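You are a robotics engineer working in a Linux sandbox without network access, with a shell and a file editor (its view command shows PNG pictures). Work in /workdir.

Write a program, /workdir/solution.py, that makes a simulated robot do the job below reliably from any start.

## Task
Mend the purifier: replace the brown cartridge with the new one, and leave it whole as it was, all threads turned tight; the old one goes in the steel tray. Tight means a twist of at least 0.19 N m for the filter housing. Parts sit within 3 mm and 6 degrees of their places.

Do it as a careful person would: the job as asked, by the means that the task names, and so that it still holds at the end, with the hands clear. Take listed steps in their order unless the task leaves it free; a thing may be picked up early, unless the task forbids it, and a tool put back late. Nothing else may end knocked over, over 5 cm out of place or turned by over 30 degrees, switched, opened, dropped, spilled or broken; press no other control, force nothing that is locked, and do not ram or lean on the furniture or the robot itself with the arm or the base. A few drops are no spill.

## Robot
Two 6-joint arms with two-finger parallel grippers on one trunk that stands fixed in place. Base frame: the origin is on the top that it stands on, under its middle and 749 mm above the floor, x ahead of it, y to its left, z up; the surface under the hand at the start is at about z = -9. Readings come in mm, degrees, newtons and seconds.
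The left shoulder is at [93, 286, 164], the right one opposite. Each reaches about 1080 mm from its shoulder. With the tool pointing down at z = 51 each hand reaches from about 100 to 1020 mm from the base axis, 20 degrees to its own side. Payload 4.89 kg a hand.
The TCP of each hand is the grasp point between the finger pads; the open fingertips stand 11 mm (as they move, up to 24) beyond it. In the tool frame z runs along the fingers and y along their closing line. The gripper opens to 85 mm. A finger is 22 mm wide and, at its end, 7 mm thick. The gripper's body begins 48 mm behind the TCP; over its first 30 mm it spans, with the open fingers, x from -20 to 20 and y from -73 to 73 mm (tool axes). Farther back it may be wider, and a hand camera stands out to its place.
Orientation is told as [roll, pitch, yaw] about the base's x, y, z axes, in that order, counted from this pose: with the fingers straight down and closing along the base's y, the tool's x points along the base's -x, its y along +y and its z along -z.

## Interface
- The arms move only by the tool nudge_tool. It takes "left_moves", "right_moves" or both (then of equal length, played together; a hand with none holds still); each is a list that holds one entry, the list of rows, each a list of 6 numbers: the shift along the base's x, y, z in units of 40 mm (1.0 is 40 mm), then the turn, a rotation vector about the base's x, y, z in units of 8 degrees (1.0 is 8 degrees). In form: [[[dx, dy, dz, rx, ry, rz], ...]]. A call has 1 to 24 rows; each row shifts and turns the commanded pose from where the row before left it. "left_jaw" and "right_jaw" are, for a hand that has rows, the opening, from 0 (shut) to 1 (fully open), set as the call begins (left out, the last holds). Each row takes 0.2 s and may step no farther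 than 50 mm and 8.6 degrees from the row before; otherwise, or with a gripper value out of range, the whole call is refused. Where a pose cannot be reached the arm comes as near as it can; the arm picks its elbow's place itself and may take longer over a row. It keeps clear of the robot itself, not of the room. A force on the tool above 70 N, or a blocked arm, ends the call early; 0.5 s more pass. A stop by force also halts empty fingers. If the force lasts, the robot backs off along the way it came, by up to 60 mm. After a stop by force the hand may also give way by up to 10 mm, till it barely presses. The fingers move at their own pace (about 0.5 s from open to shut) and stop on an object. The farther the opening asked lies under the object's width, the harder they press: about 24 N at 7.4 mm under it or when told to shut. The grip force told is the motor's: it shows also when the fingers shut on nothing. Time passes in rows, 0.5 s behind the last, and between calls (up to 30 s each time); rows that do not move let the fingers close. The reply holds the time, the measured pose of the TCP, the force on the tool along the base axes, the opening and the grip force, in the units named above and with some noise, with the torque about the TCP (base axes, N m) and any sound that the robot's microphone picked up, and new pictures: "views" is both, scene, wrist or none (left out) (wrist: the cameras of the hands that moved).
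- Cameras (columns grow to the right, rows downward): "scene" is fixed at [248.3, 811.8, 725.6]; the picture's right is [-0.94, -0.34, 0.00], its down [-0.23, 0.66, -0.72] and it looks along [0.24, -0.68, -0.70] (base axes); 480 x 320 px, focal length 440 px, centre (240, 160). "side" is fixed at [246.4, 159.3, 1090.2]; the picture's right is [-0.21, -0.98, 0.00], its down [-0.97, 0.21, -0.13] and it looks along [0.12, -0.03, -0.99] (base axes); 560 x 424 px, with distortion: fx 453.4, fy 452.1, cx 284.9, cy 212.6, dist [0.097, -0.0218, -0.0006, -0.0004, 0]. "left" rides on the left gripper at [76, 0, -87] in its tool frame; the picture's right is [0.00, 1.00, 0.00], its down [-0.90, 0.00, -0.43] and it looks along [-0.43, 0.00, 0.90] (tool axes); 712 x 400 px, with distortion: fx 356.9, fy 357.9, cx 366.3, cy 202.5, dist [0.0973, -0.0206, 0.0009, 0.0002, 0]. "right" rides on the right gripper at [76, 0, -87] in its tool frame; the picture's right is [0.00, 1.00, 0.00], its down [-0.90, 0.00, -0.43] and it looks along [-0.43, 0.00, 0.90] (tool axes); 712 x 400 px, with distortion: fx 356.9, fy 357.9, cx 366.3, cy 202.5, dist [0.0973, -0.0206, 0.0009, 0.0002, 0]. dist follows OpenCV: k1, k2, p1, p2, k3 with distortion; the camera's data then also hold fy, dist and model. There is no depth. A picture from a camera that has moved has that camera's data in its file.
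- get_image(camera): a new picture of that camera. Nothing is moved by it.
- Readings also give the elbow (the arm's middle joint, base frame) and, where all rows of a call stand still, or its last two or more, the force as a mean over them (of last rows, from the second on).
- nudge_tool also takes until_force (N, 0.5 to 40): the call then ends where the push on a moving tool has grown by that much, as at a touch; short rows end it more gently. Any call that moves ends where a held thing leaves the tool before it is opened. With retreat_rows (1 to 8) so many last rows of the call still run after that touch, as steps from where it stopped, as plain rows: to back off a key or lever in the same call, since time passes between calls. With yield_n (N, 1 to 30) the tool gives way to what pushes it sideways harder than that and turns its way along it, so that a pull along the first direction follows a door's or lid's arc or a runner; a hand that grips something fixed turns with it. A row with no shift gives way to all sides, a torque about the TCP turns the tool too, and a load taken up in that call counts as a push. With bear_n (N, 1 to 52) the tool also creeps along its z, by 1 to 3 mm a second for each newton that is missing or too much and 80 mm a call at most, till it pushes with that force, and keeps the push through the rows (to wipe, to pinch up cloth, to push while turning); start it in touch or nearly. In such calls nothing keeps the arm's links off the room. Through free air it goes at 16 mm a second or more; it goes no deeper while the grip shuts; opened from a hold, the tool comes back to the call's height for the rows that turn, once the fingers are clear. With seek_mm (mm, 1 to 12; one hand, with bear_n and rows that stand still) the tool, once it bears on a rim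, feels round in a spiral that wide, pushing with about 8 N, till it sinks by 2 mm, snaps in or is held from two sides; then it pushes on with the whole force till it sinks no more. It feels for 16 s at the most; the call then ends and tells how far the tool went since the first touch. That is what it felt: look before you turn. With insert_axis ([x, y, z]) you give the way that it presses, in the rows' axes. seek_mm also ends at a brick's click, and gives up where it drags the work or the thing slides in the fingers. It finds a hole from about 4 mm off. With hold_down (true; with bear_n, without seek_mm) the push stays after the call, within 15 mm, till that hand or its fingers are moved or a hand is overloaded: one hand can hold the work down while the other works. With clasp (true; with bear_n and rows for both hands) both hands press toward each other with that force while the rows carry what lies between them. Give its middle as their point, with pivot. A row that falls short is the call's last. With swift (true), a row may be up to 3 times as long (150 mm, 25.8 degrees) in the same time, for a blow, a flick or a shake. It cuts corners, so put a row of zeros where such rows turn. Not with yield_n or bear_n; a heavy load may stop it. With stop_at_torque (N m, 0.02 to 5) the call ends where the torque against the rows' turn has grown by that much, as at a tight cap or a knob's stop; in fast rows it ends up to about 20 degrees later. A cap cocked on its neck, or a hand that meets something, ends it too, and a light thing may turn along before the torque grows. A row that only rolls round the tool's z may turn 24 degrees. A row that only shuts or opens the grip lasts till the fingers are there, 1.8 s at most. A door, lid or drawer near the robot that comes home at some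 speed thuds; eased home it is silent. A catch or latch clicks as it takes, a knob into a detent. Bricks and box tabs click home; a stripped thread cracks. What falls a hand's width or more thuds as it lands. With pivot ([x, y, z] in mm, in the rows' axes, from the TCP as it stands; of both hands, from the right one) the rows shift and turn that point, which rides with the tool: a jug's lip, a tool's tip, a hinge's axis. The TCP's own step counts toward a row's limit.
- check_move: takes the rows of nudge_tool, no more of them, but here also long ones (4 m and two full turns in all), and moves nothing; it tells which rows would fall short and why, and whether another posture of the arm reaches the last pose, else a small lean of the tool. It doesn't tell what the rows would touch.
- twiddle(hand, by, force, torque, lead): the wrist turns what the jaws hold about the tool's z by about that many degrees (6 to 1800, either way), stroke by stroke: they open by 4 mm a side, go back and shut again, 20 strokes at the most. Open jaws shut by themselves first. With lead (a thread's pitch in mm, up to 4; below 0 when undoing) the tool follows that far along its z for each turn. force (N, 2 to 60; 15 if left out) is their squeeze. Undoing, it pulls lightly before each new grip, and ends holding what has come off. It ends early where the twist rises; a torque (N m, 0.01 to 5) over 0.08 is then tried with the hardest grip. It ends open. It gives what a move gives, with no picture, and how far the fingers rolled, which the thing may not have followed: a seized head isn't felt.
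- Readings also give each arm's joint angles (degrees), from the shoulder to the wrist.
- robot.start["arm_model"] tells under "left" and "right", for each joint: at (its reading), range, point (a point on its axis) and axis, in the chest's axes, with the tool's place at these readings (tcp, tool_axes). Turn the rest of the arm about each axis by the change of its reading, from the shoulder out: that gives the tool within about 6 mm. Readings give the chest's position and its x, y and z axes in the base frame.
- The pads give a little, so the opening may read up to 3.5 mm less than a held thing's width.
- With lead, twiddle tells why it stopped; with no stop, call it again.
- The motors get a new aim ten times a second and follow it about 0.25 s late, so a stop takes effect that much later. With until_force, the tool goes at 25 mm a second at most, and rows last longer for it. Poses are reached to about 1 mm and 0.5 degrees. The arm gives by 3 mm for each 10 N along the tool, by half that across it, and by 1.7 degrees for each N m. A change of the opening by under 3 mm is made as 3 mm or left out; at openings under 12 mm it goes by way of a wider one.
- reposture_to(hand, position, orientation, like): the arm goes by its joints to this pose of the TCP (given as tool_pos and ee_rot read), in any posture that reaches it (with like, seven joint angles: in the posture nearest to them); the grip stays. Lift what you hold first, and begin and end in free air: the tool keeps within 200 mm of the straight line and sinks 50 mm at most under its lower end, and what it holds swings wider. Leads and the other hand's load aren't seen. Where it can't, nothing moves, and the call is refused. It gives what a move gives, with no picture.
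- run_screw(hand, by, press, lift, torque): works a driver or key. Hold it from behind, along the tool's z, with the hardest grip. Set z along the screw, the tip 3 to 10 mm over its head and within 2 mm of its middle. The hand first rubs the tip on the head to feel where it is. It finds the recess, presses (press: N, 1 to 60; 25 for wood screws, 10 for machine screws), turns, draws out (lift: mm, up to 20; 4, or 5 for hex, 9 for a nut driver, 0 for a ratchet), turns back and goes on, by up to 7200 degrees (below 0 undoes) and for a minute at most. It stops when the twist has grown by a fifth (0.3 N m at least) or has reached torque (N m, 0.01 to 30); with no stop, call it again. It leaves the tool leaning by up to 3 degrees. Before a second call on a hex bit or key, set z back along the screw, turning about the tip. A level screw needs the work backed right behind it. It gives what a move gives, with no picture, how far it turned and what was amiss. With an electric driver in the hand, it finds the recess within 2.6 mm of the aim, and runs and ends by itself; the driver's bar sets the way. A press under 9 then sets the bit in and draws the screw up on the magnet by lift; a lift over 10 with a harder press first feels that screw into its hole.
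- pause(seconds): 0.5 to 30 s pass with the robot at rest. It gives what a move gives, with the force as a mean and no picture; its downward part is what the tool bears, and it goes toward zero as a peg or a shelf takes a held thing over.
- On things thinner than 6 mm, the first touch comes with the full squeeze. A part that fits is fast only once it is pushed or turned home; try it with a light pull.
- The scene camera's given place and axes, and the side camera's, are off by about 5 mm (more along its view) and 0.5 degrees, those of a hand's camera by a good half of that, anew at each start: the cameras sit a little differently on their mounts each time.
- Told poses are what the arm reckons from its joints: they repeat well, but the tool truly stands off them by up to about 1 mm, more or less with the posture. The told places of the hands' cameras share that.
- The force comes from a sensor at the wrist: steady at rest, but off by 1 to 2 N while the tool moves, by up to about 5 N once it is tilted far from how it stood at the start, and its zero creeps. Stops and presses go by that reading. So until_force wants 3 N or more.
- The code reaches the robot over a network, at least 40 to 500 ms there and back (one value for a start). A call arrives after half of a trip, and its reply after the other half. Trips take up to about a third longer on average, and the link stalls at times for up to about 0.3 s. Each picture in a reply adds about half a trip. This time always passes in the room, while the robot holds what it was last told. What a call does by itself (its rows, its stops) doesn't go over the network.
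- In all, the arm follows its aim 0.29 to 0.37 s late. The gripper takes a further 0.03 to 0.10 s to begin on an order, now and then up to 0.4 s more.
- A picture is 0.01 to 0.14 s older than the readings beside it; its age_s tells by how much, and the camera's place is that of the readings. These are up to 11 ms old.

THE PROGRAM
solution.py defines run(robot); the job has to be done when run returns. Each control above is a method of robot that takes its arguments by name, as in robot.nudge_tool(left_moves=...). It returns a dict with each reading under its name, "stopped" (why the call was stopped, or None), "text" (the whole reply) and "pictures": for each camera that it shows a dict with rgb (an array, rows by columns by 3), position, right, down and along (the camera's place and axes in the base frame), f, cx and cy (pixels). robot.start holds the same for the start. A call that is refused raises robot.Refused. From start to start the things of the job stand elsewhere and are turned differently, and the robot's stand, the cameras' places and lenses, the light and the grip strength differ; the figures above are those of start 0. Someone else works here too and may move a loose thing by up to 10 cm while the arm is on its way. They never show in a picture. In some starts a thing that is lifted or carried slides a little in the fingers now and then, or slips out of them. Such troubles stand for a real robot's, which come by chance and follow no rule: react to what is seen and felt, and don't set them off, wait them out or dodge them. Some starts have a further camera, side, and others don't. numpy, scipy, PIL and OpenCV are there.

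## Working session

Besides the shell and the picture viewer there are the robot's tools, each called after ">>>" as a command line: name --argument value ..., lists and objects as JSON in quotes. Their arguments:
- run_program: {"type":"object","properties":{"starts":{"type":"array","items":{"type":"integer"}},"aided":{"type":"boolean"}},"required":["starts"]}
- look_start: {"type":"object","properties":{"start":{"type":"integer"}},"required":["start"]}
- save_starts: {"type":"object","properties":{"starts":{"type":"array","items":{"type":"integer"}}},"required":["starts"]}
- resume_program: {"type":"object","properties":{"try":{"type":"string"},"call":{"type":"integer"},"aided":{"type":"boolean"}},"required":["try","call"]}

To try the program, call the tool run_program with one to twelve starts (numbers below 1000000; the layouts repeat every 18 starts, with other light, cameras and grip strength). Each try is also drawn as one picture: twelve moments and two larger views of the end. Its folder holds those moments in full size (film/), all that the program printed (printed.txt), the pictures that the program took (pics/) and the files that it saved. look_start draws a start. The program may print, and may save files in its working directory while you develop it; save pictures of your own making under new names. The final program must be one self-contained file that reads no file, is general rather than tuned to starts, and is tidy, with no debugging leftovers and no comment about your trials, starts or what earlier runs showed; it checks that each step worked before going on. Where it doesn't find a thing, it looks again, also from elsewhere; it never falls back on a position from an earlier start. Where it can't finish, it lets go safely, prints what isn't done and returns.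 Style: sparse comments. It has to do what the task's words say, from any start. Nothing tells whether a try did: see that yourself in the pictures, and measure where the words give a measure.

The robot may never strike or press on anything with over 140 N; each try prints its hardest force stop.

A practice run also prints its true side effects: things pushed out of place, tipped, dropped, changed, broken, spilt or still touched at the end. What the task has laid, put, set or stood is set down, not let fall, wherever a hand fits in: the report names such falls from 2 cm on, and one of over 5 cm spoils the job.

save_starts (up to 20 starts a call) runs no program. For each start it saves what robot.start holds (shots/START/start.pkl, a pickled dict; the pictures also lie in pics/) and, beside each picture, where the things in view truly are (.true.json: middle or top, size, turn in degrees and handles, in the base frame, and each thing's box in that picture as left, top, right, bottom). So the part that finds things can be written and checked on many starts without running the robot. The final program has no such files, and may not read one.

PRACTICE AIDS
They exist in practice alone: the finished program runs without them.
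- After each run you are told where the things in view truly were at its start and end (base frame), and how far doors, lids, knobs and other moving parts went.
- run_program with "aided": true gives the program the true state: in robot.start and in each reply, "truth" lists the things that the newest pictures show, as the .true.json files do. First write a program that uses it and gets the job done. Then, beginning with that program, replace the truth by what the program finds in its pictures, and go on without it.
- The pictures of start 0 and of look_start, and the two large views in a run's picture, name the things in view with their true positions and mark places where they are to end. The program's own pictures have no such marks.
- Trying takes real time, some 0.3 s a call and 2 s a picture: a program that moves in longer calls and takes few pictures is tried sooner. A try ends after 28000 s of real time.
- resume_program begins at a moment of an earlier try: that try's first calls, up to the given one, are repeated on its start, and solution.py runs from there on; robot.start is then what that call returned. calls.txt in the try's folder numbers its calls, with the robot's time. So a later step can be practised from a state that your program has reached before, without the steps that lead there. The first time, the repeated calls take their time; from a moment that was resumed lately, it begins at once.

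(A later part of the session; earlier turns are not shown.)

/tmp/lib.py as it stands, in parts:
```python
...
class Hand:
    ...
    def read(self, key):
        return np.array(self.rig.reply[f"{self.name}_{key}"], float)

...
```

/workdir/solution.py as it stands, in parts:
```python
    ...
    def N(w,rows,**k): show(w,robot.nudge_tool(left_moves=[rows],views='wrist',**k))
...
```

```bash
cd /workdir && cat src/40_vision.py src/60_eyes.py
```

```text
# ---------------------------------------------------------------- pictures

BINS, TILE = 8, 96
TIPS = Pose((0, 27, 120))  # the middle between the open fingertips, in a hand camera's frame


def ramp(value, zero, one):
    return np.clip((value - zero) / (one - zero), 0, 1)


def sample(image, pixels):
    return cv2.remap(image, pixels.astype(np.float32), None, cv2.INTER_LINEAR, borderMode=cv2.BORDER_REPLICATE)


def passes(points, eye, spheres):
    """Which sight lines pass through which spheres."""
    sight, centres = points - eye, spheres[:, :3] - eye
    reach = length(sight)[:, None]
    along = sight @ centres.T / reach
    nearest = np.clip(along, 0, reach)
    return length(centres) ** 2 - 2 * along * nearest + nearest ** 2 < spheres[:, 3] ** 2


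class View:
    def __init__(self, picture, mount, robot):
        axes = Rotation.from_matrix(np.c_[picture["right"], picture["down"], picture["along"]])
        self.told = Pose(picture["position"], axes.as_matrix())
        self.remount(mount)
        self.focal = np.array([picture["f"], picture.get("fy", picture["f"])])
        self.middle = np.array([picture["cx"], picture["cy"]])
        self.lens = picture.get("dist", np.zeros(5))
        self.robot = robot[length(robot[:, :3] - self.camera.p) > robot[:, 3] + 15]
        self.rgb = cv2.GaussianBlur(np.asarray(picture["rgb"], np.float32), (0, 0), 0.8)
        self.size = np.array(self.rgb.shape[1::-1])

        tones = self.rgb @ np.array([[1 / 3, 1, -0.6], [1 / 3, 0, 1.2], [1 / 3, -1, -0.6]], np.float32)
        dx, dy = (cv2.Scharr(tones, -1, *order, scale=1 / 32) for order in ((1, 0), (0, 1)))
        self.tensor = np.dstack([(dx * dx).sum(2), (dx * dy).sum(2), (dy * dy).sum(2)])
        grain = np.sqrt(np.percentile(self.tensor[::3, ::3, 0] + self.tensor[::3, ::3, 2], 30))
        self.floor = np.float32(0.7 * grain) + 0.01 * cv2.blur(tones[..., 0], (9, 9))

    def remount(self, mount):
        self.mount, self.camera = mount, self.told * mount
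        self.inverse = self.camera.inverse()

    def project(self, points):
        local = self.inverse(points)
        x, y = np.clip(local[..., :2] / np.maximum(local[..., 2:], 1e-3), -1.4, 1.4).T
        k1, k2, p1, p2, k3 = self.lens
        r2 = x * x + y * y
        radial = 1 + r2 * (k1 + r2 * (k2 + r2 * k3)) + 2 * (p1 * y + p2 * x)
        return np.array([x * radial + p2 * r2, y * radial + p1 * r2]).T * self.focal + self.middle

    def at(self, image, points):
        u, v = np.clip(np.rint(self.project(points)), 0, self.size - 1).astype(int).T
        return image[v, u]

    def swept(self, points, shifts):
        """The flat pixel index of each point at each level shift."""
        pixels = self.project(points)
        slopes = np.dstack([self.project(points + axis) - pixels for axis in np.eye(3)[:2]])
        u, v = (np.clip(slopes[:, i] @ shifts.T + pixels[:, i:i + 1] + 0.5, 0, self.size[i] - 1).astype(int)
                for i in (0, 1))
        return v * self.size[0] + u

    def inside(self, pixels):
        return np.all((pixels > 3) & (pixels < self.size - 4), axis=-1)

    def shows(self, points, things):
        eye = self.camera.p
        shown = self.inside(self.project(points))
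        shown[shown] = ~passes(points[shown], eye, self.robot).any(axis=1)
        for thing in things:
            near = shown & passes(points, eye, np.r_[thing.centre, thing.radius][None])[:, 0]
            if near.any():
                shown[near] = ~thing.hides(points[near], eye)
        return shown

    def outline(self, group, others, stride=1):
        """The edge points of a group that should show, their pixels and their normals there."""
        marks = np.vstack([thing.marks(self.camera.p) for thing in group])[::stride]
        marks = marks[self.shows(marks[:, :3], group + others)]
        pixels = self.project(marks[:, :3])
        along = self.project(marks[:, :3] + 0.1 * marks[:, 3:]) - pixels
        return marks[:, :3], pixels, along[:, ::-1] * [1, -1] / (length(along)[:, None] + 1e-9)

    @staticmethod
    def across(tensor, c, s):
        """How much more the picture changes in the direction (c, s) than square to it."""
        xx, xy, yy = np.moveaxis(tensor, -1, 0)
        power = np.abs(xx * c * c + 2 * xy * c * s + yy * s * s)
        return np.sqrt(power) - 0.8 * np.sqrt(np.abs(xx + yy - power))

    def edges(self, pixels, normals, reach):
        """How far along each normal the nearest clear edge lies, and how clear it is."""
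        steps, rows = np.arange(-reach - 1.0, reach + 2), np.arange(len(pixels))
        tensor = sample(self.tensor, pixels[:, None] + steps[:, None] * normals[:, None])
        contrast = self.across(tensor, normals[:, :1], normals[:, 1:]) / sample(self.floor, pixels[:, None])
        before, here, after = contrast[:, :-2], contrast[:, 1:-1], contrast[:, 2:]
        peaks = np.maximum(here, 0) * (here > before) * (here >= after)
        best = rows, np.argmax(peaks / (peaks + 4) * np.exp(-0.7 * (steps[1:-1] / reach) ** 2), axis=1)
        bend = np.maximum(2 * here - before - after, 1e-6)[best]
        offset = steps[1:-1][best[1]] + np.clip((after - before)[best] / (2 * bend), -0.5, 0.5)
        return offset, ramp(peaks[best], 0.7, 2.0)

    @cached_property
    def edge_maps(self):
        tensor = self.tensor / self.floor[..., None] ** 2
        angles = np.arange(BINS, dtype=np.float32) * np.float32(np.pi / BINS)
        maps = (ramp(self.across(tensor, np.cos(a), np.sin(a)), 1.0, 3.5) for a in angles)
        return np.array([cv2.blur(cv2.dilate((255 * m).astype(np.uint8), None), (3, 3)) for m in maps])

    @cached_property
    def colours(self):
        r, g, b = np.moveaxis(np.log(cv2.blur(self.rgb, (3, 3)) + 6), 2, 0)
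        warmth = r - b
        wood = np.percentile(warmth[::4, ::4], 70)
        return {"blue": ramp(warmth, 0.05, -0.15),
                "green": ramp(g - np.maximum(r, b), 0.03, 0.15),
                "orange": ramp(warmth, 0.3, 0.6) * ramp(r - g, 0.1, 0.25),
                "brown": ramp(warmth, 0.2, 0.45) * ramp(r - g, 0.0, 0.1),
                "white": ramp(warmth, max(wood, 0.25), max(wood, 0.25) - 0.16) * ramp(warmth, -0.25, -0.1)}


def agreement(views, group, others):
    """From 0 to 1, how well the views bear out the edges and colours of a group where it stands."""
    hits, tints = [np.zeros(24)], [np.full(1, 0.5)]
    for view in views:
        points, pixels, normals = view.outline(group, others)
        if len(points):
            offset, clear = view.edges(pixels, normals, 3)
            tolerance = 1.1 + 0.6 * view.focal[0] / length(points - view.camera.p)
            hits.append(clear * (np.abs(offset) < tolerance))
        tints += [view.at(view.colours[colour], skin) for colour, skin in patches(view, group, others)]
    return np.concatenate(hits).mean() * ramp(np.concatenate(tints).mean(), -0.2, 0.6)


def patches(view, group, others):
    for thing in group:
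        for part in thing.parts:
            if part.colour:
                skin = thing.pose(part.skin)
                yield part.colour, skin[view.shows(skin, group + others)]


def fit(views, group, others, spread, frame=None, askew=0.0):
    """Moves a group as one till its edges lie on those in the views, and tells how well they agree.

    The spread is how far it is likely to be off, along and about the axes of the frame. A camera
    that may sit askew by so many degrees is set right as well.
    """
    frame = frame or Pose(group[0].centre)
    prior, total = np.diag(1 / (np.square([*spread, askew, askew, askew]) + 1e-8)), np.zeros(9)
    for reach in (8, 5, 3, 2, 2):
        rows = [np.zeros((0, 11))]
        for view in views:
            points, pixels, normals = view.outline(group, others)
            if len(points):
                moves = [*frame.R.T] + [np.cross(np.radians(axis), points - pivot.p)
                                        for pivot in (frame, view.camera * TIPS) for axis in pivot.R.T]
                slopes = [((view.project(points + 0.1 * m) - pixels) * normals).sum(axis=1) * 10 for m in moves]
                rows.append(np.transpose([*slopes, *view.edges(pixels, normals, reach)]))
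        rows = np.vstack(rows)
        slopes, offset, clear, step = rows[:, :9], rows[:, 9], rows[:, 10], np.zeros(9)
        for scale in (1.0, 0.6, 0.4, 0.3):
            weighted = slopes.T * clear / (1 + ((offset - slopes @ step) / (scale * (reach + 1))) ** 2) ** 2 / 4
            step = np.linalg.solve(weighted @ slopes + prior, weighted @ offset - prior @ total)
        total += step
        put(group, frame * Pose(step[:3], turn(step[3:6])) * frame.inverse() * group[0].pose)
        for view in views:
            view.remount(view.mount * TIPS * Pose(R=turn(-step[6:])) * TIPS.inverse())
    return agreement(views, group, others)


def slide(views, group, others, reach, step):
    """The level shift at which a group matches best, and a rough score for it."""
    ticks = np.arange(-(reach // step), reach // step + 1) * step
    shifts = np.array(list(product(ticks, ticks)), np.float32)
    edges, tints = [np.zeros((30, len(shifts)), np.uint8)], [np.full((1, len(shifts)), 128, np.uint8)]
    for view in views:
        points, _, normals = view.outline(group, others, 2)
        if len(points) > 5:
            bins = np.rint(heading(normals.T) * BINS / 180).astype(int) % BINS
            edges.append(view.edge_maps.take(view.swept(points, shifts) + bins[:, None] * view.size.prod()))
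            for colour, skin in patches(view, group, others):
                tints.append(255 * view.colours[colour].take(view.swept(skin[::3], shifts)))
    scores = np.vstack(edges).mean(axis=0) * (50 + np.vstack(tints).mean(axis=0))
    return scores.max(), np.r_[shifts[scores.argmax()], 0]


def best_fit(views, group, others, poses, spread, frame=None):
    results = [(0.0, group[0].pose)]
    for pose in poses:
        put(group, pose)
        results.append((fit(views, group, others, spread, frame), group[0].pose))
    score, pose = max(results, key=first)
    put(group, pose)
    return score


def postures(name):
    """The ways in which a thing can rest, each with the turns to try it at."""
    def tipped(height, angle, turns):
        return Pose(height * UP, turn([angle, 0, 0])), range(0, turns, 9)

    return {"purifier": [(Pose(), range(0, 360, 4))],
            "leaflet": [(Pose(R=turn([60, 0, 0])), range(-135, -44, 2))],
            "stand": [(Pose(), range(0, 90, 9))],
            "tray": [(Pose(), range(0, 180, 6))],
            "bar": [(Pose(), range(-90, 90, 6)), tipped(17, 109, 360)],
            "housing": [(Pose(), [0]), tipped(28, 90, 360)],
            "cage": [(Pose(), [0]), tipped(23, 90, 360)],
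            "old": [(Pose(), [0]), tipped(19, 90, 180)],
            "new": [(Pose(), [0]), tipped(19, 90, 180)]}[name]


def candidates(views, group, others, ground):
    """The most likely poses of a group at rest on any of these ground points."""
    lead, obstacles, found = group[0], Obstacles([thing for thing in others if thing.name != "tray"]), []
    before, part = lead.pose, [part for part in lead.parts if part.colour][-1]
    core = (0.7 * lead.beads + 0.3 * np.r_[lead.middle, 0]) * [1, 1, 1, 0]
    for posture, yaws in postures(lead.name):
        posture += posture(part.centre) * [-1, -1, 0]
        probes = ground + posture(part.centre)
        votes = sum(v.shows(probes, others) * (v.at(v.colours[part.colour], probes) - 0.35) for v in views)
        tiles = np.c_[TILE * np.rint(ground[:, :2] / TILE), ground[:, 2]]
        for tile, yaw in product(np.unique(tiles[votes > 0], axis=0), yaws):
            put(group, level(tile, heading(before.R[:, 0]) + yaw) * posture)
            score, shift = slide(views, group, others, TILE / 2, 4)
            if obstacles.gaps(placed(lead.pose + shift, core)).min() > 0:
                found.append((score, lead.pose + shift))
    put(group, before)
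    return [pose for _, pose in sorted(found, key=first, reverse=True)[:20]]


def table_top(views, things, height):
    """Grid points on the table, and those of them round which only bare wood shows."""
    xs, ys = range(60, 760, 10), range(-560, 760, 10)
    grid, wood = np.array(list(product(xs, ys, [height]))), np.zeros((len(xs), len(ys)), np.uint8)
    for view in views:
        shown = cv2.erode(np.uint8(view.shows(grid, things)).reshape(wood.shape), None)
        r, g, b = np.log(view.at(cv2.blur(view.rgb, (5, 5)), grid) + 6).T
        tones = np.c_[r - g, r - b, g]
        off = tones - np.median(tones[shown.ravel() > 0], axis=0)
        steep = np.sqrt(view.at(cv2.dilate(view.tensor[..., ::2].sum(axis=2), np.ones((7, 7))), grid)) / np.exp(g)
        odd = (off[:, 0] > 0.3) | (r - b < 0) | (np.abs(off[:, 2]) > 0.9) | (steep > 0.16)
        wood |= shown & ~cv2.dilate(shown & odd.reshape(wood.shape), np.ones((5, 5)))
    margin = 10 * cv2.distanceTransform(np.pad(wood, 1), cv2.DIST_L2, 5)[1:-1, 1:-1]
    top = cv2.fillConvexPoly(0 * wood, cv2.convexHull(cv2.findNonZero(np.uint8(margin > 25))), 1)
    return grid[cv2.dilate(top, np.ones((5, 5))).ravel() > 0], grid[margin.ravel() > 25]


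# ---------------------------------------------------------------- looking

LEVEL = (5, 5, 0.3, 0, 0, 4)
FREE = (5, 5, 6, 0, 0, 4)
GRIPPED = (2, 0.5, 2, 0.3, 3, 0.3)
FOUND, CONFIRMED = 0.5, 0.4


class Eyes:
    def __init__(self, rig):
        self.rig, self.things = rig, rig.things
        self.mounts = {hand: Pose() for hand in rig.hands}
        self.lost = ["purifier", "leaflet", "stand", "tray", "new"]
        self.shifts = cycle([(0, 0, 0), (70, -50, 0), (-30, 60, 20)])
        self.calibrated, self.bare = False, np.zeros((0, 3))

    def look(self, hand):
        hand.follow([hand.aim], views="wrist")
        hand.aim = hand.pose
        robot = np.r_[hand.body(), hand.other.body()]
        return View(self.rig.reply["pictures"][hand.name], self.mounts[hand], robot)

    def tour(self, stops):
        """Each hand's views, with its poses, from those of the stops that it can get to."""
        seen = {hand: {} for hand in self.rig.hands}
        for hand, pose in stops:
            with suppress(Trouble):
                hand.go(pose, None if hand.load else OPEN)
                view = self.look(hand)
                seen[hand][view] = hand.pose
        return seen

    def mount_by_fingers(self, hand, seen):
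        """The open fingers in its pictures tell where on the hand a camera sits."""
        camera, fingers = None, Thing("fingers", Pose())
        views = [copy(view) for view in seen]
        for view, pose in zip(views, seen.values()):
            camera = view.told = pose.inverse() * view.told
            view.remount(Pose())
        seeds = []
        for depth in range(-15, 16, 3) if views else ():
            fingers.pose = Pose(camera.p * depth / length(camera.p))
            seeds.append(fingers.pose + slide(views, [fingers], [], 8, 0.5)[1])
        if best_fit(views, [fingers], [], seeds, (4, 4, 4, 0, 0, 0.2), camera) < FOUND:
            raise Trouble(f"the {hand.name} camera does not show its fingers")
        self.mounts[hand] = camera.inverse() * fingers.pose.inverse() * camera
        for view in seen:
            view.remount(self.mounts[hand])

    def calibrate(self, seen):
        """Close views round the purifier give the table's height and the tilt of the cameras."""
        left, right = self.rig.hands
        above = self.rig.seat("bar")(90 * UP)
        ranked = [Room(left, OPEN).ranked([tool(above, yaw + d) for d in (0, 30, 60)]) for yaw in (-150, -30, 90)]
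        stops = sorted((options[0][1] for options in ranked if options), key=lambda pose: left.arm.joints(pose)[5])
        close = list(self.tour([(left, pose) for pose in stops])[left])
        group, others = self.rig.group("purifier")
        fit(close + list(seen[left]), group, others, FREE, askew=0.4)
        if fit(close, group, others, FREE) < FOUND:
            raise Trouble("the purifier does not show from close by")
        fit(list(seen[right]), group, others, np.zeros(6), askew=0.2)
        self.mounts = {hand: list(seen[hand])[0].mount for hand in seen}
        self.rig.table, self.calibrated = group[0].pose.p[2], True
        for name in ("cage", "stopper", "old"):
            self.things[name] = Thing(name, self.rig.seat(name))

    def ground(self, views):
        """Points on all that something can rest on."""
        known = {name: thing for name, thing in self.things.items() if name not in self.lost}
        ground, self.bare = table_top(views, list(known.values()), self.rig.table)
        for name, height in (("purifier", 30), ("stand", 12), ("tray", TRAY_FLOOR)):
            if name in known:
                part = known[name].parts[0]
                inside = np.abs(known[name].pose.inverse()(ground) - part.centre) < part.half
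                ground[inside[:, 0] & inside[:, 1], 2] += height
        return ground

    def search(self, views, name):
        group, others = self.rig.group(name)
        others = [thing for thing in others if thing.name not in self.lost]
        before = group[0].pose
        poses = candidates(views, group, others, self.ground(views)) + [before]
        if name in PIECES and length((before.p - self.rig.seat(name).p)[:2]) < 20:
            poses.append(self.rig.seat(name))
        if best_fit(views, group, others, poses, LEVEL if self.calibrated else FREE) < FOUND:
            put(group, before)
            raise Trouble(f"the {name} is nowhere to be seen")

    def survey(self):
        """Looks over the table, each time from other places, and finds what is lost."""
        left, right = self.rig.hands
        shift = next(self.shifts)
        stops = [(left, 540, 400), (left, 350, 420), (right, 370, -110), (right, 350, -310), (left, 350, 130)]
        seen = self.tour([(hand, tool((x, y, 400), 0, 20) + shift) for hand, x, y in stops])
        views = [*seen[left], *seen[right]]
        if not self.calibrated:
            for hand in seen:
                self.mount_by_fingers(hand, seen[hand])
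            away = Pose(-1e4 * UP)
            self.things.update({name: Thing(name, away) for name in self.lost})
            self.things.update({name: Thing(name, self.rig.seat(name)) for name in ("bar", "housing")})
            self.search(views, "purifier")
            self.rig.table = self.things["purifier"].pose.p[2]
            self.search(views, "leaflet")
            self.calibrate(seen)
            del self.lost[:2]
        while self.lost:
            self.search(views, self.lost[0])
            del self.lost[0]
        self.ground(views)

    def lose(self, name, why):
        if name not in self.lost:
            self.lost.append(name)
        raise Trouble(f"the {name} {why}")

    def confirm(self, hand, name, reach, view=None):
        """Checks by a picture that a thing is within reach of where it should be, and corrects its pose."""
        views, (group, others) = [view or self.look(hand)], self.rig.group(name)
        before = group[0].pose
        poses = [before, before + slide(views, group, others, reach, reach / 12)[1]]
        if best_fit(views, group, others, poses, LEVEL) < CONFIRMED:
            put(group, before)
            hand.failed.append(hand.aim)
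            self.lose(name, "is not where it was")

    def held(self, hand, name):
        """Measures how a piece sits in the fingers, and gives the view."""
        view, (group, others) = self.look(hand), self.rig.group(name)
        slid = [hand.pose * Pose((x, 0, z), turn([0, angle, 0])) * hand.load[name]
                for x, z, angle in product((-4, 0, 4), (-4, 0, 4, 8, 12), range(-15, 16, 5))]
        score, pose = fit([view], group, others, GRIPPED, hand.pose), group[0].pose
        if score > 0.8 or best_fit([view], group, others, slid, GRIPPED, hand.pose) < max(score + 0.08, CONFIRMED):
            put(group, pose)
        hand.load = {thing.name: hand.pose.inverse() * thing.pose for thing in group}
        return view
```

```bash
cd /workdir && cat src/50_rig.py dev/spy.py dev/sub.py dev/news.py; ls; ls tries | tail -30
```

```text
# ---------------------------------------------------------------- moving

POLE = np.r_[beads((0, 0, 0), (0, 0, 80), 60), beads((0, 0, 100), (-170, 0, 900), 40)]
OPEN, HOVER = 85.0, 70.0
SLANTS = (0, 0), (0.6, 0), (0, 0.6), (-0.6, 0), (0, -0.6)
SHY = 27.0  # nearer to itself than this, the robot may refuse to go


class Room:
    """The free space round one arm and its load; the other arm rests unless its body is given."""

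    def __init__(self, hand, opening, ignore=(), load=None, other=None, shy=SHY):
        things, load = hand.rig.things, load or {}
        self.arm, self.table, self.failed, self.shy = hand.arm, hand.rig.table, hand.failed, shy
        self.obstacles = Obstacles([t for n, t in things.items() if n not in ignore and n not in load])
        self.gripper = hand_beads(opening)
        self.carried = np.vstack([self.gripper] + [placed(at, things[n].beads) for n, at in load.items()])
        self.other = hand.other.body(hand.other.rest, OPEN) if other is None else other
        self.other_arm = self.other[:-len(self.gripper)]

    def gap(self, pose):
        joints = self.arm.joints(pose)
        if joints is None:
            return -1e3
        foot, inner, outer = self.arm.links(joints)
        hand = placed(pose, self.carried)
        gripper = hand[:len(self.gripper)]
        moving, whole = np.r_[gripper, outer], np.r_[inner, outer, hand]
        if (moving[:, 2] - moving[:, 3]).min() < self.table + 1:
            return -1e2
        return min(self.obstacles.gaps(whole).min(), bead_gap(whole, POLE),
                   bead_gap(hand, np.r_[foot, inner, self.other]),
                   bead_gap(gripper, np.r_[foot, inner, self.other_arm]) - self.shy,
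                   bead_gap(np.r_[inner, outer], self.other) - SHY, 6 * (self.arm.limits[2, 1] - joints[2]))

    def ranked(self, poses):
        """The poses that leave room to come and go, each with its merit, the best first."""
        found = []
        for pose in poses:
            least = self.gap(pose)
            if least > 2:
                ways = ((0.5, 0), (1, 0), (0, 2), (1, 2))
                least = min(least, *(self.gap(pose.back(back * HOVER) + up * HOVER * UP) for back, up in ways))
            if least > 2:
                tried = sum(length(p.p - pose.p) < 150 and length(turn_of(p.R.T @ pose.R)) < 20 for p in self.failed)
                found.append((min(least, 35) / (1 + tried) - abs(self.arm.joints(pose)[5]) / 40, pose))
        return sorted(found, key=first, reverse=True)

    def raised(self, pose, height, slant):
        outward = (pose.p - self.arm.root * self.arm.mirror) * [1, 1, 0]
        return pose + (height - pose.p[2]) * (UP + slant * outward / length(outward))

    def route(self, origin, goal):
        """Up, across and down to the goal, no higher than it takes to stay clear."""
        at_origin, at_goal = self.gap(origin), self.gap(goal)
        ways = product(SLANTS, (20, 6), (0, 40, 80, 120, 170, 230, 300))
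        for slants, margin, rise in ways if at_goal > 1 else ():
            height = max(origin.p[2], goal.p[2]) + rise
            a, b = self.raised(origin, height, slants[0]), self.raised(goal, height, slants[1])
            qa, qb = self.arm.joints(a), self.arm.joints(b)
            if qa is None or qb is None:
                continue
            n = int(max(np.abs(qb - qa).max() / 5, length(b.p - a.p) / 20)) + 1
            across = [self.arm.pose(qa + (qb - qa) * i / n) for i in range(1, n)] + [b]
            legs = [(line(origin, a, 20), min(0.4 * margin, at_origin - 2)),
                    (across, np.clip(min(self.gap(a + 80 * UP), self.gap(b + 80 * UP)) - 2, 1, margin)),
                    (line(b, goal, 20), min(0.4 * margin, at_goal - 1))]
            if all(self.gap(pose) >= need for leg, need in legs for pose in leg):
                return thinned([origin] + [pose for leg, _ in legs for pose in leg])
        return None


def thinned(path):
    """Drops the first pose and all that a row can step over."""
    kept = [path[0]]
    for pose, following in zip(path[1:], path[2:]):
        if length(following.p - kept[-1].p) > 45 or length(turn_of(following.R @ kept[-1].R.T)) > 8:
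            kept += line(kept[-1], pose)
    return kept[1:] + line(kept[-1], path[-1])


class Hand:
    def __init__(self, rig, name):
        self.rig, self.name, self.arm = rig, name, Arm(name, rig.reply)
        self.aim = self.pose
        self.rest = tool(np.multiply((480, 420, 400), self.arm.mirror))
        self.load, self.engaged, self.failed = {}, False, []

    def read(self, key):
        return np.array(self.rig.reply[f"{self.name}_{key}"], float)

    @property
    def pose(self):
        angles = Rotation.from_euler("xyz", self.read("ee_rot"), degrees=True)
        return Pose(self.read("tool_pos"), angles.as_matrix() @ DOWN)

    @property
    def joints(self):
        return np.delete(self.read("joint angles"), 2)

    @property
    def opening(self):
        return float(self.read("opening"))

    @property
    def other(self):
        return self.rig.right if self is self.rig.left else self.rig.left

    def body(self, pose=None, opening=None):
        joints = self.joints if pose is None else self.arm.joints(pose)
        gripper = placed(pose or self.pose, hand_beads(opening or self.opening))
        return np.vstack([*self.arm.links(joints), gripper])

    def rows(self, poses):
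        rows = [np.r_[(b.p - a.p) / 40, turn_of(b.R @ a.R.T) / 8].tolist() for a, b in zip([self.aim] + poses, poses)]
        return {self.name + "_moves": [rows]}

    def reaches(self, grip, room):
        """Whether there is a way to a grip that the robot allows, with the fingers as they are."""
        path = room.route(self.aim, grip.back(HOVER))
        if path is None:
            return False
        sparse = path[::-1][::len(path) // 23 + 1][::-1]
        return "short" not in self.rig.robot.check_move(**self.rows(sparse + [grip]))["text"]

    def follow(self, poses, jaw=None, **options):
        """Moves through the poses; false if the move was stopped."""
        if jaw is not None:
            options[self.name + "_jaw"] = float(np.clip(jaw / OPEN, 0, 1))
        while poses:
            stretch, poses = poses[:24], poses[24:]
            self.rig.reply = self.rig.robot.nudge_tool(**self.rows(stretch), **options)
            stopped = self.rig.reply["stopped"]
            self.aim = self.pose if stopped else stretch[-1]
            for name, offset in self.load.items():
                self.rig.things[name].pose = self.pose * offset
            if stopped:
                return False
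            if "out of reach" in self.rig.reply["text"] and length(self.pose.p - self.aim.p) > 2:
                self.failed.append(self.aim)
                self.aim = self.pose
                raise Trouble(f"the {self.name} arm fell short")
        return True

    def move(self, goal, step=45.0, **options):
        return self.follow(line(self.aim, goal, step), **options)

    def jaw(self, opening):
        return self.follow([self.aim], jaw=opening)

    def touch(self, goal, step, force=4.0):
        """Moves towards the goal; true if something was met on the way."""
        return not self.move(goal, step, until_force=force)

    def roll(self, angle, step=23.0, rise=0.0, **options):
        """Turns the upright tool anticlockwise, as seen from above."""
        n = int(np.ceil(abs(angle) / step))
        return self.follow([Pose(self.aim.p + rise * t * UP, self.aim.R @ turn(-angle * t * UP))
                            for t in np.arange(1, n + 1) / max(n, 1)], **options)

    def twist(self, readings=2):
        """The mean torque about the vertical."""
        total = 0.0
        for _ in range(readings):
            self.rig.reply = self.rig.robot.pause(seconds=0.5)
            total += self.read("wrist_torque")[2]
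        return total / readings

    def go(self, goal, jaw=None, shy=SHY):
        room = Room(self, max(jaw or 0, self.opening), load=self.load, other=self.other.body(), shy=shy)
        path = room.route(self.aim, goal)
        if path is None:
            raise Trouble(f"the {self.name} hand has no free way to {goal.p.round()}")
        if not self.follow(path, jaw) or length(self.pose.p - goal.p) > 4:
            self.aim = self.pose
            raise Trouble(f"the {self.name} hand was stopped: {self.rig.reply['stopped']}")


class Rig:
    def __init__(self, robot):
        self.robot, self.reply = robot, robot.start
        self.things, self.table = {}, -5.0
        self.hands = self.left, self.right = Hand(self, "left"), Hand(self, "right")

    def seat(self, name):
        return self.things["purifier"].pose * Pose(PIECES[name].seat)

    def seated(self, name):
        off = self.seat(name).inverse() * self.things[name].pose
        return off.tilt() < 20 and length(off.p[:2]) < 6 and abs(off.p[2]) < 17 and not self.holder(name)

    def holder(self, name):
        return next((hand for hand in self.hands if name in hand.load), None)

    def nested(self, name):
        """The pieces that share a place with this one, itself included."""
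        inverse = self.things[name].pose.inverse()
        return [n for n in PIECES if self.holder(n) is self.holder(name)
                and length(inverse(self.things[n].centre) / [12, 12, 140]) < 1]

    def group(self, name):
        """A thing and what moves with it, and all other things."""
        riders = []
        if name == "purifier":
            riders = [n for n in PIECES if n in self.things and self.seated(n)]
        elif name == "cage":
            pinned = length(self.things["stopper"].pose.p - self.things[name].pose(CAGE_HEIGHT * UP)) < 2
            riders = [n for n in self.nested(name) if n == "stopper" or pinned and n in CARTRIDGES]
        group = [self.things[n] for n in [name] + riders]
        return group, [thing for thing in self.things.values() if thing not in group]


# ---- development only
import sys, time, pickle, traceback
np.set_printoptions(precision=1, suppress=True, linewidth=200)
NAMES = dict(purifier='purifier base', bar='locking bar', housing='filter housing', cage='guard cage', stopper='bore stopper', old='brown cartridge', new='new cartridge', stand='peg stand', tray='steel tray')
MID = dict(bar=16, housing=66.5, cage=40.5, stopper=1, old=41.5, new=41.5, stand=13, tray=20)
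class S: log = None; rig = None; score = []; n = 0; rec = []
def log(*a): print('%6.1f' % S.rig.reply['clock'], *a, file=S.log, flush=True)
def err(name):
    if name not in NAMES: return ''
    mid = S.rig.things[name].pose((75, 0, 93) if name == 'purifier' else (0, 0, MID[name]))
    c = [np.array(t['centre']) for t in S.rig.reply.get('truth', []) if t['name'] == NAMES[name]]
    return 'err %s' % min((mid - p for p in c), key=length) if c else ''
def spy(cls, fn, after):
    old = getattr(cls, fn)
    def new(self, *a, **k):
        before = {n: t.pose for n, t in S.rig.things.items()}; r = 'FAIL'; t = time.process_time()
        try:
            r = old(self, *a, **k); return r
        finally: after(self, a, r, before, time.process_time() - t)
    setattr(cls, fn, new)
_best = best_fit
def best_fit(*a):
    r = _best(*a); S.score.append(r); return r
_look = Eyes.look
def look(self, hand):
    S.view = v = _look(self, hand); S.n += 1; v.n = S.n
    p = dict(self.rig.reply['pictures'][hand.name]); p['rgb'] = cv2.imencode('.png', np.asarray(p['rgb']))[1]
    pickle.dump(dict(pic=p, hand=hand.name, robot=v.robot, pose=vars(hand.pose), mount=vars(v.mount), things={n: vars(t.pose) for n, t in self.things.items()}, lost=list(self.lost), table=self.rig.table, truth=self.rig.reply.get('truth')), open('v%03d.pkl' % S.n, 'wb'))
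    return v
Eyes.look = look
def moved(name, before): return S.rig.things[name].pose.p - before[name].p
spy(Eyes, 'confirm', lambda s, a, r, b, t: log(' confirm v%d' % S.n, a[0].name[0], a[1], '%.2f' % S.score[-1], moved(a[1], b), err(a[1]), r or ''))
spy(Eyes, 'held', lambda s, a, r, b, t: log(' held v%d' % S.n, a[1], '%.2f' % agreement([S.view], *S.rig.group(a[1])), a[0].load[a[1]].p, np.degrees(a[0].load[a[1]].R[:2, 2]), 'open %.1f' % a[0].opening, err(a[1]), '%.1fs' % t))
spy(Eyes, 'search', lambda s, a, r, b, t: log(' search', a[1], '%.2f' % S.score[-1], s.things[a[1]].pose.p, 'tilt %.0f' % s.things[a[1]].pose.tilt(), err(a[1]), r or '', '%.0fs' % t))
spy(Eyes, 'mount_by_fingers', lambda s, a, r, b, t: log(' mount', a[0].name, '%.2f' % S.score[-1], s.mounts[a[0]].p, len(a[1])))
spy(Eyes, 'calibrate', lambda s, a, r, b, t: log(' calibrate', moved('purifier', b), s.things['purifier'].pose.p, err('bar'), r or ''))
spy(Hand, 'touch', lambda s, a, r, b, t: r and log('  touch', sys._getframe(2).f_code.co_name, s.pose.p - a[0].p, s.read('wrist_force'), r))
spy(Hand, 'twist', lambda s, a, r, b, t: log('  twist %.2f' % r, s.read('wrist_force'), '%.1f' % s.joints[5]))
spy(Worker, 'stroke', lambda s, a, r, b, t: log('  stroke', r and np.round(r), a[0].pose.p, a[0].read('wrist_force'), a[0].read('wrist_torque')[2]))
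spy(Worker, 'close', lambda s, a, r, b, t: log('  close', a[1], '%.1f' % a[0].opening, a[0].read('gripper_force'), a[0].read('wrist_force'), r or ''))
def heard(s, a, r, b, t):
    for l in S.rig.reply['text'].split('\n'):
        if any(w in l for w in ('thud', 'click', 'crack', 'sound', 'left the', 'out of reach', 'blocked', 'above 70')): log('  TEXT', l[:200])
spy(Hand, 'follow', heard)
_attempt = Job.attempt
def attempt(self, what, *a):
    S.rig = self.rig; log('STEP', what); return _attempt(self, what, *a)
Job.attempt = attempt
_print = print
def print(*a, **k):
    _print(*a, **k)
    if 'file' not in k: log('PRINT', *a)
_run = run
def run(robot):
    S.log = open('log.txt', 'w')
    try: _run(robot)
    except Exception: log(traceback.format_exc()); raise
def sub(f,a,b):
    import glob; f=glob.glob('/workdir/src/%s_*'%f)[0]
    s=open(f).read(); assert s.count(a)==1,(f,a,s.count(a)); open(f,'w').write(s.replace(a,b))
import json,glob,pickle,os
def truths(s):
    T={}
    for f in glob.glob(f'/workdir/shots/{s}/pics/*.true.json'):
        j=json.load(open(f)); j=j['things'] if isinstance(j,dict) else j
        for t in j: T[t['name']]=t
    return T
STARTS=sorted((int(s) for s in os.listdir('/workdir/shots') if os.path.exists(f'/workdir/shots/{s}/start.pkl')),key=lambda s:(s%18,s))
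if __name__=='__main__':
  for L in range(18):
    if L==7: continue
    o=[]
    for s in STARTS:
        if s%18==L:
            t=truths(s).get('new cartridge'); o.append('%d:%s'%(s,'?' if not t else '%d,%d,%d'%(t['centre'][0],t['centre'][1],t['centre'][2]-truths(s)['purifier base']['foot_top_z'][0])+('' if t['tilt']==0 else '/%d/%d'%(t['yaw'],t['tilt']))))
    print(L,'  '.join(o))
__pycache__
build.sh
dev
pics
runs
shots
solution.py
src
start0ls: cannot access 'tries': No such file or directory
```

```bash
cd /workdir && ls runs | tail -40; cat runs/025_start205/log.txt | head -90
```

```text
010_start23
010_start24
010_start25
010_start26
010_start27
010_start28
010_start29
010_start30
011_start31
011_start32
011_start33
011_start34
012_start0
012_start1
013_start0
014_start0
015_start0
016_start0
016_start1
017_start36
017_start37
017_start43
017_start44
018_start43
023_start43
024_start43
025_start133
025_start205
025_start259
025_start74
025_start75
025_start76
025_start78
025_start81
025_start85
025_start87
025_start88
025_start89
026_start205
027_start205
   0.0 STEP find the things
  15.0  mount left 0.78 [-0.   2.   5.7] 3
  15.0  mount right 0.74 [ 2.3  0.9 -4.4] 2
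  15.0  search purifier 0.84 [223.  122.3  -3.6] tilt 0 err [-0.8  1.4  2.4]  45s
  15.0  search leaflet 0.78 [396.3 179.3   0.7] tilt 60   14s
  60.8  calibrate [ 0.7 -0.7 -1.9] [223.7 121.6  -5.5] err [-0.1  0.3  0.5] 
  60.8  search stand 0.77 [210.4 364.3  -5.6] tilt 0 err [0.4 0.3 0.4]  2s
  60.8  search tray 0.69 [ 256.6 -213.3   -5.6] tilt 0 err [ 0.6 -0.3  0.4]  15s
  60.8  search new 0.92 [225.  406.    6.5] tilt 0 err [-0. -0.  0.]  13s
  60.8 STEP stand the new cartridge up
  60.8 STEP take the locking bar off
 101.3  confirm v9 l bar 0.88 [-0.1 -0.1  0. ] err [-0.2  0.2  0.5] 
 106.7  confirm v10 l bar 0.84 [-0.1 -0.1  0.2] err [-0.3  0.1  0.7] 
 108.8   close bar 13.9 28.7 [-0.2 -0.4  0.4] 
 114.6  held v11 bar 0.79 [ 0.6 -0.4 36.5] [0.  0.2] open 13.9 err [-0.   0.6  0.7] 1.1s
 121.9   touch set_down [ 0.4 -0.  12.8] [-0.2 -0.4  0.9] True
 125.4  confirm v12 l bar 0.93 [ 0.8 -0.9  0. ] err [-0.2  0.1  0.5] 
 125.4 STEP unscrew the housing
 129.6  confirm v13 l housing 0.79 [-0.5  0.1  0. ] err [-0.7  0.7  0.7] 
 135.0  confirm v14 l housing 0.69 [ 0.4 -0.4  0. ] err [-0.3  0.3  0.7] 
 137.1   close housing 56.1 28.8 [ 0.4 -0.5  0.5] 
 142.3   close housing 55.1 28.4 [0.6 1.6 0.3] 
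 145.8   stroke [320.   0.] [223.8 121.2 140.9] [ 0.  -0.1  0.4] -0.06
 147.2   touch unscrew [ 0.1 -0.1 -4.5] [ 0.2 -0.1 -1. ] True
 154.7   close housing 56.1 28.3 [0.3 0.4 0.8] 
 158.2   stroke [320.   0.] [223.2 121.5 142.3] [-0.3  0.2 -2.6] -0.06
 159.5   touch unscrew [-0.4  0.2 -5.4] [-1.   0.5 -0.1] True
 167.3   close housing 55.1 28.7 [-0.6  0.4  0.7] 
 170.8   stroke [320.   0.] [223.9 120.8 145.1] [ 0.2 -0.1 -3.1] -0.05
 172.4   touch unscrew [ 0.2 -0.5 -4.8] [-0.4 -0.2 -1.2] True
 179.9   close housing 55.1 29.5 [-1.1 -2.6  0.8] 
 183.4   stroke [321.   0.] [223.3 121.3 147.6] [ 0.1 -0.6 -0.8] -0.01
 191.8   TEXT stopped in row 21 (left hand): the held thing left the tool; the commanded pose is now the measured one
 191.8   touch lift [ -0.5   0.2 -30.8] [-0.2 -0.4  0.2] True
 191.8 PRINT Trying to unscrew the housing: the housing is not in the fingers
 213.4  search housing 0.58 [220.7 122.4  26.2] tilt 0 err [-2.3  1.4 -7.3]  5s
 223.4  confirm v20 l housing 0.56 [ 0.5  0.8 -0. ] err [-1.8  2.1 -7.3] 
 228.8  confirm v21 l housing 0.57 [ 5.  -1.5  0. ] err [ 3.3  0.7 -7.3] 
 230.9   close housing 55.8 29.0 [-3.3 -4.   1.3] 
 236.5   close housing 56.1 29.5 [-2. -5.  1.] 
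 242.9   TEXT stopped in row 14 (left hand): the held thing left the tool; the commanded pose is now the measured one
 242.9   stroke [320.   1.] [224.9 125.3 141.2] [-1.7  0.3 -0.1] -0.05
 253.5 PRINT Trying to unscrew the housing: the housing is not in the fingers
 272.3  search housing 0.64 [235.2  85.2  24.5] tilt 0 err [ 0.2 -1.8 -9. ]  7s
 272.3 STEP draw the stopper
 285.8  confirm v27 l cage 0.16 [0. 0. 0.] err [-10.3  33.6   0.3] FAIL
 285.8 PRINT Trying to draw the stopper: the cage is not where it was
 303.1  search cage 0.23 [223.7 121.6  42.8] tilt 0 err [-10.3  33.6   0.3] FAIL 4s
 303.1 PRINT Trying to draw the stopper: the cage is nowhere to be seen
 322.2  search cage 0.26 [223.7 121.6  42.8] tilt 0 err [-10.3  33.6   0.3] FAIL 3s
 322.2 PRINT Trying to draw the stopper: the cage is nowhere to be seen
 341.2  search cage 0.20 [223.7 121.6  42.8] tilt 0 err [-10.3  33.6   0.3] FAIL 4s
 341.2 PRINT Trying to draw the stopper: the cage is nowhere to be seen
 360.4  search cage 0.22 [223.7 121.6  42.8] tilt 0 err [-10.3  33.6   0.3] FAIL 4s
 360.4 PRINT Trying to draw the stopper: the cage is nowhere to be seen
 368.8 PRINT Not done: draw the stopper, take the cage off, put the brown cartridge in the tray, put the new cartridge in, put the cage back, press the stopper home, screw the housing tight, put the locking bar back, take the hands away
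```

```bash
cd /workdir && for s in 88 133 78; do echo == $s; awk '/STEP unscrew/,/STEP draw/' runs/025_start$s/log.txt; done
```

```text
== 88
 124.2 STEP unscrew the housing
 127.4  confirm v13 l housing 0.81 [-0.1  0.3 -0. ] err [-0.1  0.9  0.9] 
 132.8  confirm v14 l housing 0.85 [-0.1 -0.3 -0.1] err [-0.2  0.6  0.9] 
 135.4   close housing 55.9 43.6 [0.9 0.9 1.7] 
 140.4   close housing 55.9 44.0 [0.  0.9 1.1] 
 143.9   stroke [321.   0.] [230.4 256.7 146. ] [ 5.1 -3.2 -3.9] -0.04
 144.9   touch unscrew [ 0.7 -0.9 -4.6] [-1.4  0.3  2.6] True
 152.8   close housing 55.1 43.0 [ 0.1 -5.9  1.1] 
 156.4   stroke [320.   0.] [229.2 258.6 148.7] [ 3.7 -3.8 -2.8] -0.04
 157.2   touch unscrew [-0.6  1.  -4.1] [-1.4 -0.7  2.4] True
 165.1   close housing 55.1 43.6 [-0.3  3.2  1.2] 
 168.6   stroke [320.   0.] [229.7 257.9 149.1] [-1.6  3.1 -3.3] -0.04
 169.5   touch unscrew [-0.1  0.3 -6. ] [ 0.   0.3 -0.5] True
 177.8   close housing 55.9 43.5 [-1.7  4.9  3. ] 
 181.3   stroke [320.   0.] [229.8 256.9 153.4] [-0.2  2.1 -1. ] 0.0
 186.2   touch lift [   0.3   -0.7 -129.9] [-0.1  0.  -0.8] True
 187.1 PRINT Trying to unscrew the housing: the housing does not come free
 203.2  confirm v15 l housing 0.80 [-1.5  0.9 -0. ] err [-0.6  1.5  2.2] 
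 208.6  confirm v16 l housing 0.78 [-0.5  0.6 -0.1] err [-1.1  2.1  2. ] 
 210.7   close housing 55.1 44.0 [-0.2  0.5  0.2] 
 215.7   close housing 55.5 44.2 [ 0.  -0.8  1.2] 
 219.2   stroke [320.   0.] [228.1 259.6 154.8] [-0.3 -0.1 -1.2] 0.01
 239.9  held v17 housing 0.82 [  3.2   1.9 113.3] [-1.2 -0.8] open 55.5 err [-0.   0.7  1.5] 0.1s
 245.9   touch set_down [ 0.2 -0.1 12.9] [-0.5  0.   0.5] True
 249.4  confirm v18 l housing 0.85 [ 1.5 -0.6  0. ] err [0.5 0.4 0.3] 
 249.4 STEP draw the stopper
== 133
 164.1 STEP unscrew the housing
 167.3  confirm v17 l housing 0.79 [-0.2  0.3 -0. ] err [-0.1  0.5  0.2] 
 172.8  confirm v18 l housing 0.84 [0.2 0.4 0.2] err [0.1 0.9 0.5] 
 175.0   close housing 56.2 32.6 [-2.  -2.9  1.4] 
 180.3   close housing 55.4 32.5 [-1.1 -2.5  1.3] 
 183.9   stroke [320.   0.] [224.4 121.4 146.1] [ 0.3 -3.8 -0.8] -0.04
 185.1   touch unscrew [ 0.3 -0.6 -5.1] [-0.4 -1.1 -0.3] True
 192.8   close housing 56.2 32.9 [-1.1 -2.5  1.3] 
 196.3   stroke [320.   0.] [224.4 121.3 148.6] [-2.6 -5.   0.1] -0.03
 197.8   touch unscrew [ 0.2 -0.7 -4.8] [-0.3 -0.7 -0.6] True
 205.8   close housing 55.4 33.0 [-1.9 -5.7  2.4] 
 209.4   stroke [320.   0.] [224.1 122.2 151. ] [-0.4 -9.2 -0.8] -0.03
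 211.1   touch unscrew [-0.   0.2 -4.6] [ 1.  -3.8  0.6] True
 219.5   close housing 55.4 32.8 [-1.2 -3.7  1.2] 
 223.0   stroke [320.   0.] [223.9 123.  153.2] [ 0.4 -2.4 -0.9] 0.01
 243.1  held v19 housing 0.83 [  2.6   0.  112.3] [-1.4 -0. ] open 55.4 err [-0.4  0.3  0.8] 0.1s
 249.6   touch set_down [-0.  -0.7 12.5] [-0.1 -0.3  1. ] True
 253.1  confirm v20 l housing 0.87 [ 1.1 -0.6  0.1] err [0.1 0.4 0.6] 
 253.1 STEP draw the stopper
== 78
 178.7 STEP unscrew the housing
 183.2  confirm v17 l housing 0.78 [0.  0.2 0. ]  
 189.5  confirm v18 l housing 0.71 [-0.3 -0.5  0.1]  
 192.2   close housing 56.0 30.0 [0.  0.1 0.4] 
 198.2   close housing 56.0 29.5 [0.1 0.5 0.6] 
 201.9   stroke [320.   0.] [288.   91.9 144.7] [ 0.2  0.4 -3.6] -0.05
 203.7   touch unscrew [-0.  -0.  -5.2] [-0.4  0.8 -1.1] True
 212.3   close housing 55.3 29.6 [1.2 2.4 0.5] 
 216.1   stroke [320.   0.] [288.3  91.5 148.2] [-0.8 -1.9  0.3] -0.03
 217.8   touch unscrew [ 0.3 -0.5 -3.9] [-0.3  0.5  0.3] True
 226.9   close housing 54.7 29.9 [ 0.1 -0.5  0.8] 
 230.6   stroke [320.   0.] [287.7  92.5 148.2] [-0.3 -4.2 -2.5] -0.05
 232.1   touch unscrew [-0.3  0.5 -6.2] [ 0.2 -0.1 -0.1] True
 240.8   close housing 56.0 30.4 [-0.1  0.2  1. ] 
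 244.6   stroke [320.   0.] [289.1  92.4 152.4] [ 0.2  0.8 -0.6] 0.0
 267.5  held v19 housing 0.82 [  1.8   0.1 110.8] [-1.5  0.1] open 56.0  0.1s
 274.5   touch set_down [ 0.  -1.1 13.7] [0.5 0.3 0.7] True
 278.7  confirm v20 l housing 0.80 [ 1.4 -2.   0. ]  
 278.7 STEP draw the stopper
```

```bash
cd /workdir && cat runs/026_start205/printed.txt | cut -c1-170 | head -40; echo; cat runs/027_start205/printed.txt | cut -c1-170| head -70; tail -40 solution.py; sed -n 90,100p runs/025_start205/calls.txt | cut -c1-250
```

```text
237.4 [226.9, 121.2, 139.0] [0.4, 0.2, 162.0] [-1.9, -5.5, 1.3] 0.02 56.1 29.3 -160.5 [([251.0, 52.0, 87.0], -69.0, 0), ([224.0, 122.0, 100.0], 135.0, 0)] None
238.6 [227.3, 123.7, 138.4] [0.0, 0.1, -153.1] [0.2, 3.0, 0.5] -0.68 55.1 28.0 -115.7 [([251.0, 52.0, 87.0], -69.0, 0), ([224.0, 122.0, 100.0], 137.0, 0)] None
239.7 [224.6, 125.9, 137.6] [-0.2, 0.4, -107.9] [-10.4, 12.8, 1.7] -0.93 55.8 28.5 -70.3 [([250.0, 50.0, 87.0], -68.0, 0), ([222.0, 120.0, 100.0], 138.0, 0)] None
240.9 [224.5, 121.4, 138.6] [-0.8, 0.5, -61.6] [-10.5, -4.2, -0.1] -0.58 55.8 28.7 -24.0 [([254.0, 49.0, 88.0], -67.0, 1), ([225.0, 119.0, 101.0], 139.0, 1)] None
242.0 [225.6, 120.3, 139.0] [-0.6, 0.3, -16.6] [-5.7, -9.9, -0.2] -0.89 55.8 28.8 20.9 [([255.0, 50.0, 88.0], -67.0, 1), ([226.0, 120.0, 101.0], 139.0, 1)] None
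243.1 [227.2, 121.9, 139.9] [-0.1, -0.1, 29.5] [-0.4, -3.3, 0.0] -0.7 55.1 29.0 67.2 [([255.0, 51.0, 87.0], -66.0, 0), ([224.0, 120.0, 100.0], 140.0, 0)] None
244.3 [225.3, 125.5, 139.8] [0.1, -0.2, 75.2] [-5.0, 10.2, -0.4] -0.94 55.8 29.2 112.7 [([255.0, 51.0, 87.0], -66.0, 0), ([224.0, 119.0, 100.0], 140.0, 0)] None
245.4 [224.1, 122.7, 140.1] [0.6, -0.4, 121.4] [-11.2, -0.6, 0.9] -0.64 55.1 28.3 158.9 [([257.0, 51.0, 88.0], -65.0, 1), ([226.0, 119.0, 101.0], 141.0, 1)] None

centre [223.4, 122.8, 145.2] [0.2, -0.3, -0.6] -0.02 0.0 0.5 [([251.0, 52.0, 87.0], -69.0, 0), ([224.0, 122.0, 100.0], 135.0, 0)]  []
close [223.2, 122.8, 145.5] [-0.3, -0.3, 0.7] 0.0 28.9 0.4 [([251.0, 52.0, 87.0], -69.0, 0), ([224.0, 122.0, 100.0], 135.0, 0)]  []
pull [223.2, 122.8, 145.5] [0.3, 0.1, -0.2] 0.01 29.2 0.4 [([251.0, 52.0, 87.0], -69.0, 0), ([224.0, 122.0, 100.0], 135.0, 0)] stopped in row 6 (left hand): the force on 
rest [223.2, 122.8, 145.5] [0.4, -0.3, -0.2] 0.01 28.3 0.4 [([251.0, 52.0, 87.0], -69.0, 0), ([224.0, 122.0, 100.0], 135.0, 0)]  []
cw [223.6, 123.1, 145.2] [0.4, 0.2, 0.1] 0.05 28.7 -31.6 [([251.0, 52.0, 87.0], -69.0, 0), ([224.0, 122.0, 100.0], 103.0, 0)]  []
cw [223.9, 123.1, 145.0] [3.7, 1.9, -0.1] 0.04 28.6 -63.9 [([251.0, 52.0, 87.0], -69.0, 0), ([224.0, 122.0, 99.0], 71.0, 0)]  []
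cw [224.4, 122.9, 144.8] [3.0, 2.6, 2.3] 0.05 28.6 -95.9 [([251.0, 52.0, 87.0], -69.0, 0), ([224.0, 122.0, 99.0], 39.0, 0)]  []
ccw [223.7, 123.1, 145.1] [0.5, 0.3, 0.1] -0.05 28.8 -48.1 [([251.0, 52.0, 87.0], -69.0, 0), ([224.0, 122.0, 100.0], 87.0, 0)]  []
ccw [223.1, 122.7, 145.3] [-0.1, -0.2, 0.2] -0.01 29.0 0.5 [([251.0, 52.0, 87.0], -69.0, 0), ([224.0, 122.0, 100.0], 135.0, 0)]  []
ccw [223.0, 122.5, 145.5] [0.0, -0.2, -0.2] 0.01 28.8 48.3 [([251.0, 52.0, 87.0], -69.0, 0), ([224.0, 122.0, 100.0], -177.0, 0)]  []
ccw [222.9, 122.3, 146.0] [0.1, -0.3, -0.3] 0.0 29.1 96.4 [([251.0, 52.0, 87.0], -69.0, 0), ([224.0, 123.0, 101.0], -129.0, 0)]  []
ccw [223.2, 122.1, 147.2] [1.2, -1.5, -1.2] 0.0 28.7 144.3 [([251.0, 52.0, 87.0], -69.0, 0), ([223.0, 122.0, 102.0], -81.0, 0)]  []
pull [223.3, 122.4, 153.0] [-0.4, -0.2, -1.4] -0.02 28.8 144.2 [([251.0, 52.0, 87.0], -69.0, 0), ([223.0, 123.0, 107.0], -81.0, 0)]  []
import numpy as np
def run(robot):
    def show(w,r):
        print(w,r['left_tool_pos'],r['left_wrist_force'],r['left_wrist_torque'][2],r['left_gripper_force'],r['left_joint angles'][-1],[(t['centre'],t['yaw'],t['tilt']) for t in r['truth'] if t['name'] in('purifier base','filter housing')][:2],(r['stopped'] or '')[:60],[l for l in r['text'].split('\n') if 'sound' in l or 'heard' in l])
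    def N(w,rows,**k): show(w,robot.nudge_tool(left_moves=[rows],views='wrist',**k))
    robot.nudge_tool(left_moves=[[[0]*6]],left_jaw=.85)
    N('centre',[[-3.9/40,0,7/40,0,0,0]]+[[0,0,0,0,0,2.5]]*8)
    N('close',[[0]*6],left_jaw=.5)
    N('pull',[[0,0,.5/40,0,0,0]]*12,until_force=4)
    N('rest',[[0]*6]*2)
    for i in range(3): N('cw',[[0,0,-.15/40,0,0,-1]]*4,stop_at_torque=.4)
    for i in range(5): N('ccw',[[0,0,.06/40,0,0,1]]*6,stop_at_torque=.4)
    N('pull',[[0,0,.5/40,0,0,0]]*12,until_force=4)
90 229.8 s nudge_tool
91 230.9 s nudge_tool
92 232.4 s nudge_tool
93 233.3 s nudge_tool
94 235.4 s nudge_tool
95 236.5 s nudge_tool
96 242.9 s nudge_tool
97 245.4 s nudge_tool
98 246.7 s nudge_tool
99 252.2 s nudge_tool
100 253.5 s nudge_tool
```

```bash
cd /workdir && python3 - <<'E'
s=open('solution.py').read()
a=s.index("    N('pull'")
s=s[:a]+"""    for i in range(2): N('ccw',[[0,0,.06/40,0,0,1]]*4,stop_at_torque=.3)
    N('up',[[0,0,1/40,0,0,0]])
    for i in range(2): N('ccw',[[0,0,.06/40,0,0,1]]*4,stop_at_torque=.3)
    N('pull',[[0,0,.5/40,0,0,0]]*12,until_force=4)
    N('cw',[[0,0,0,0,0,-1]]*3,stop_at_torque=.3)
    for i in range(2): N('ccw',[[0,0,.06/40,0,0,1]]*4,stop_at_torque=.3)
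    N('pull',[[0,0,.5/40,0,0,0]]*12,until_force=4)
"""
open('solution.py','w').write(s)
E
```

```text
(no output)
```

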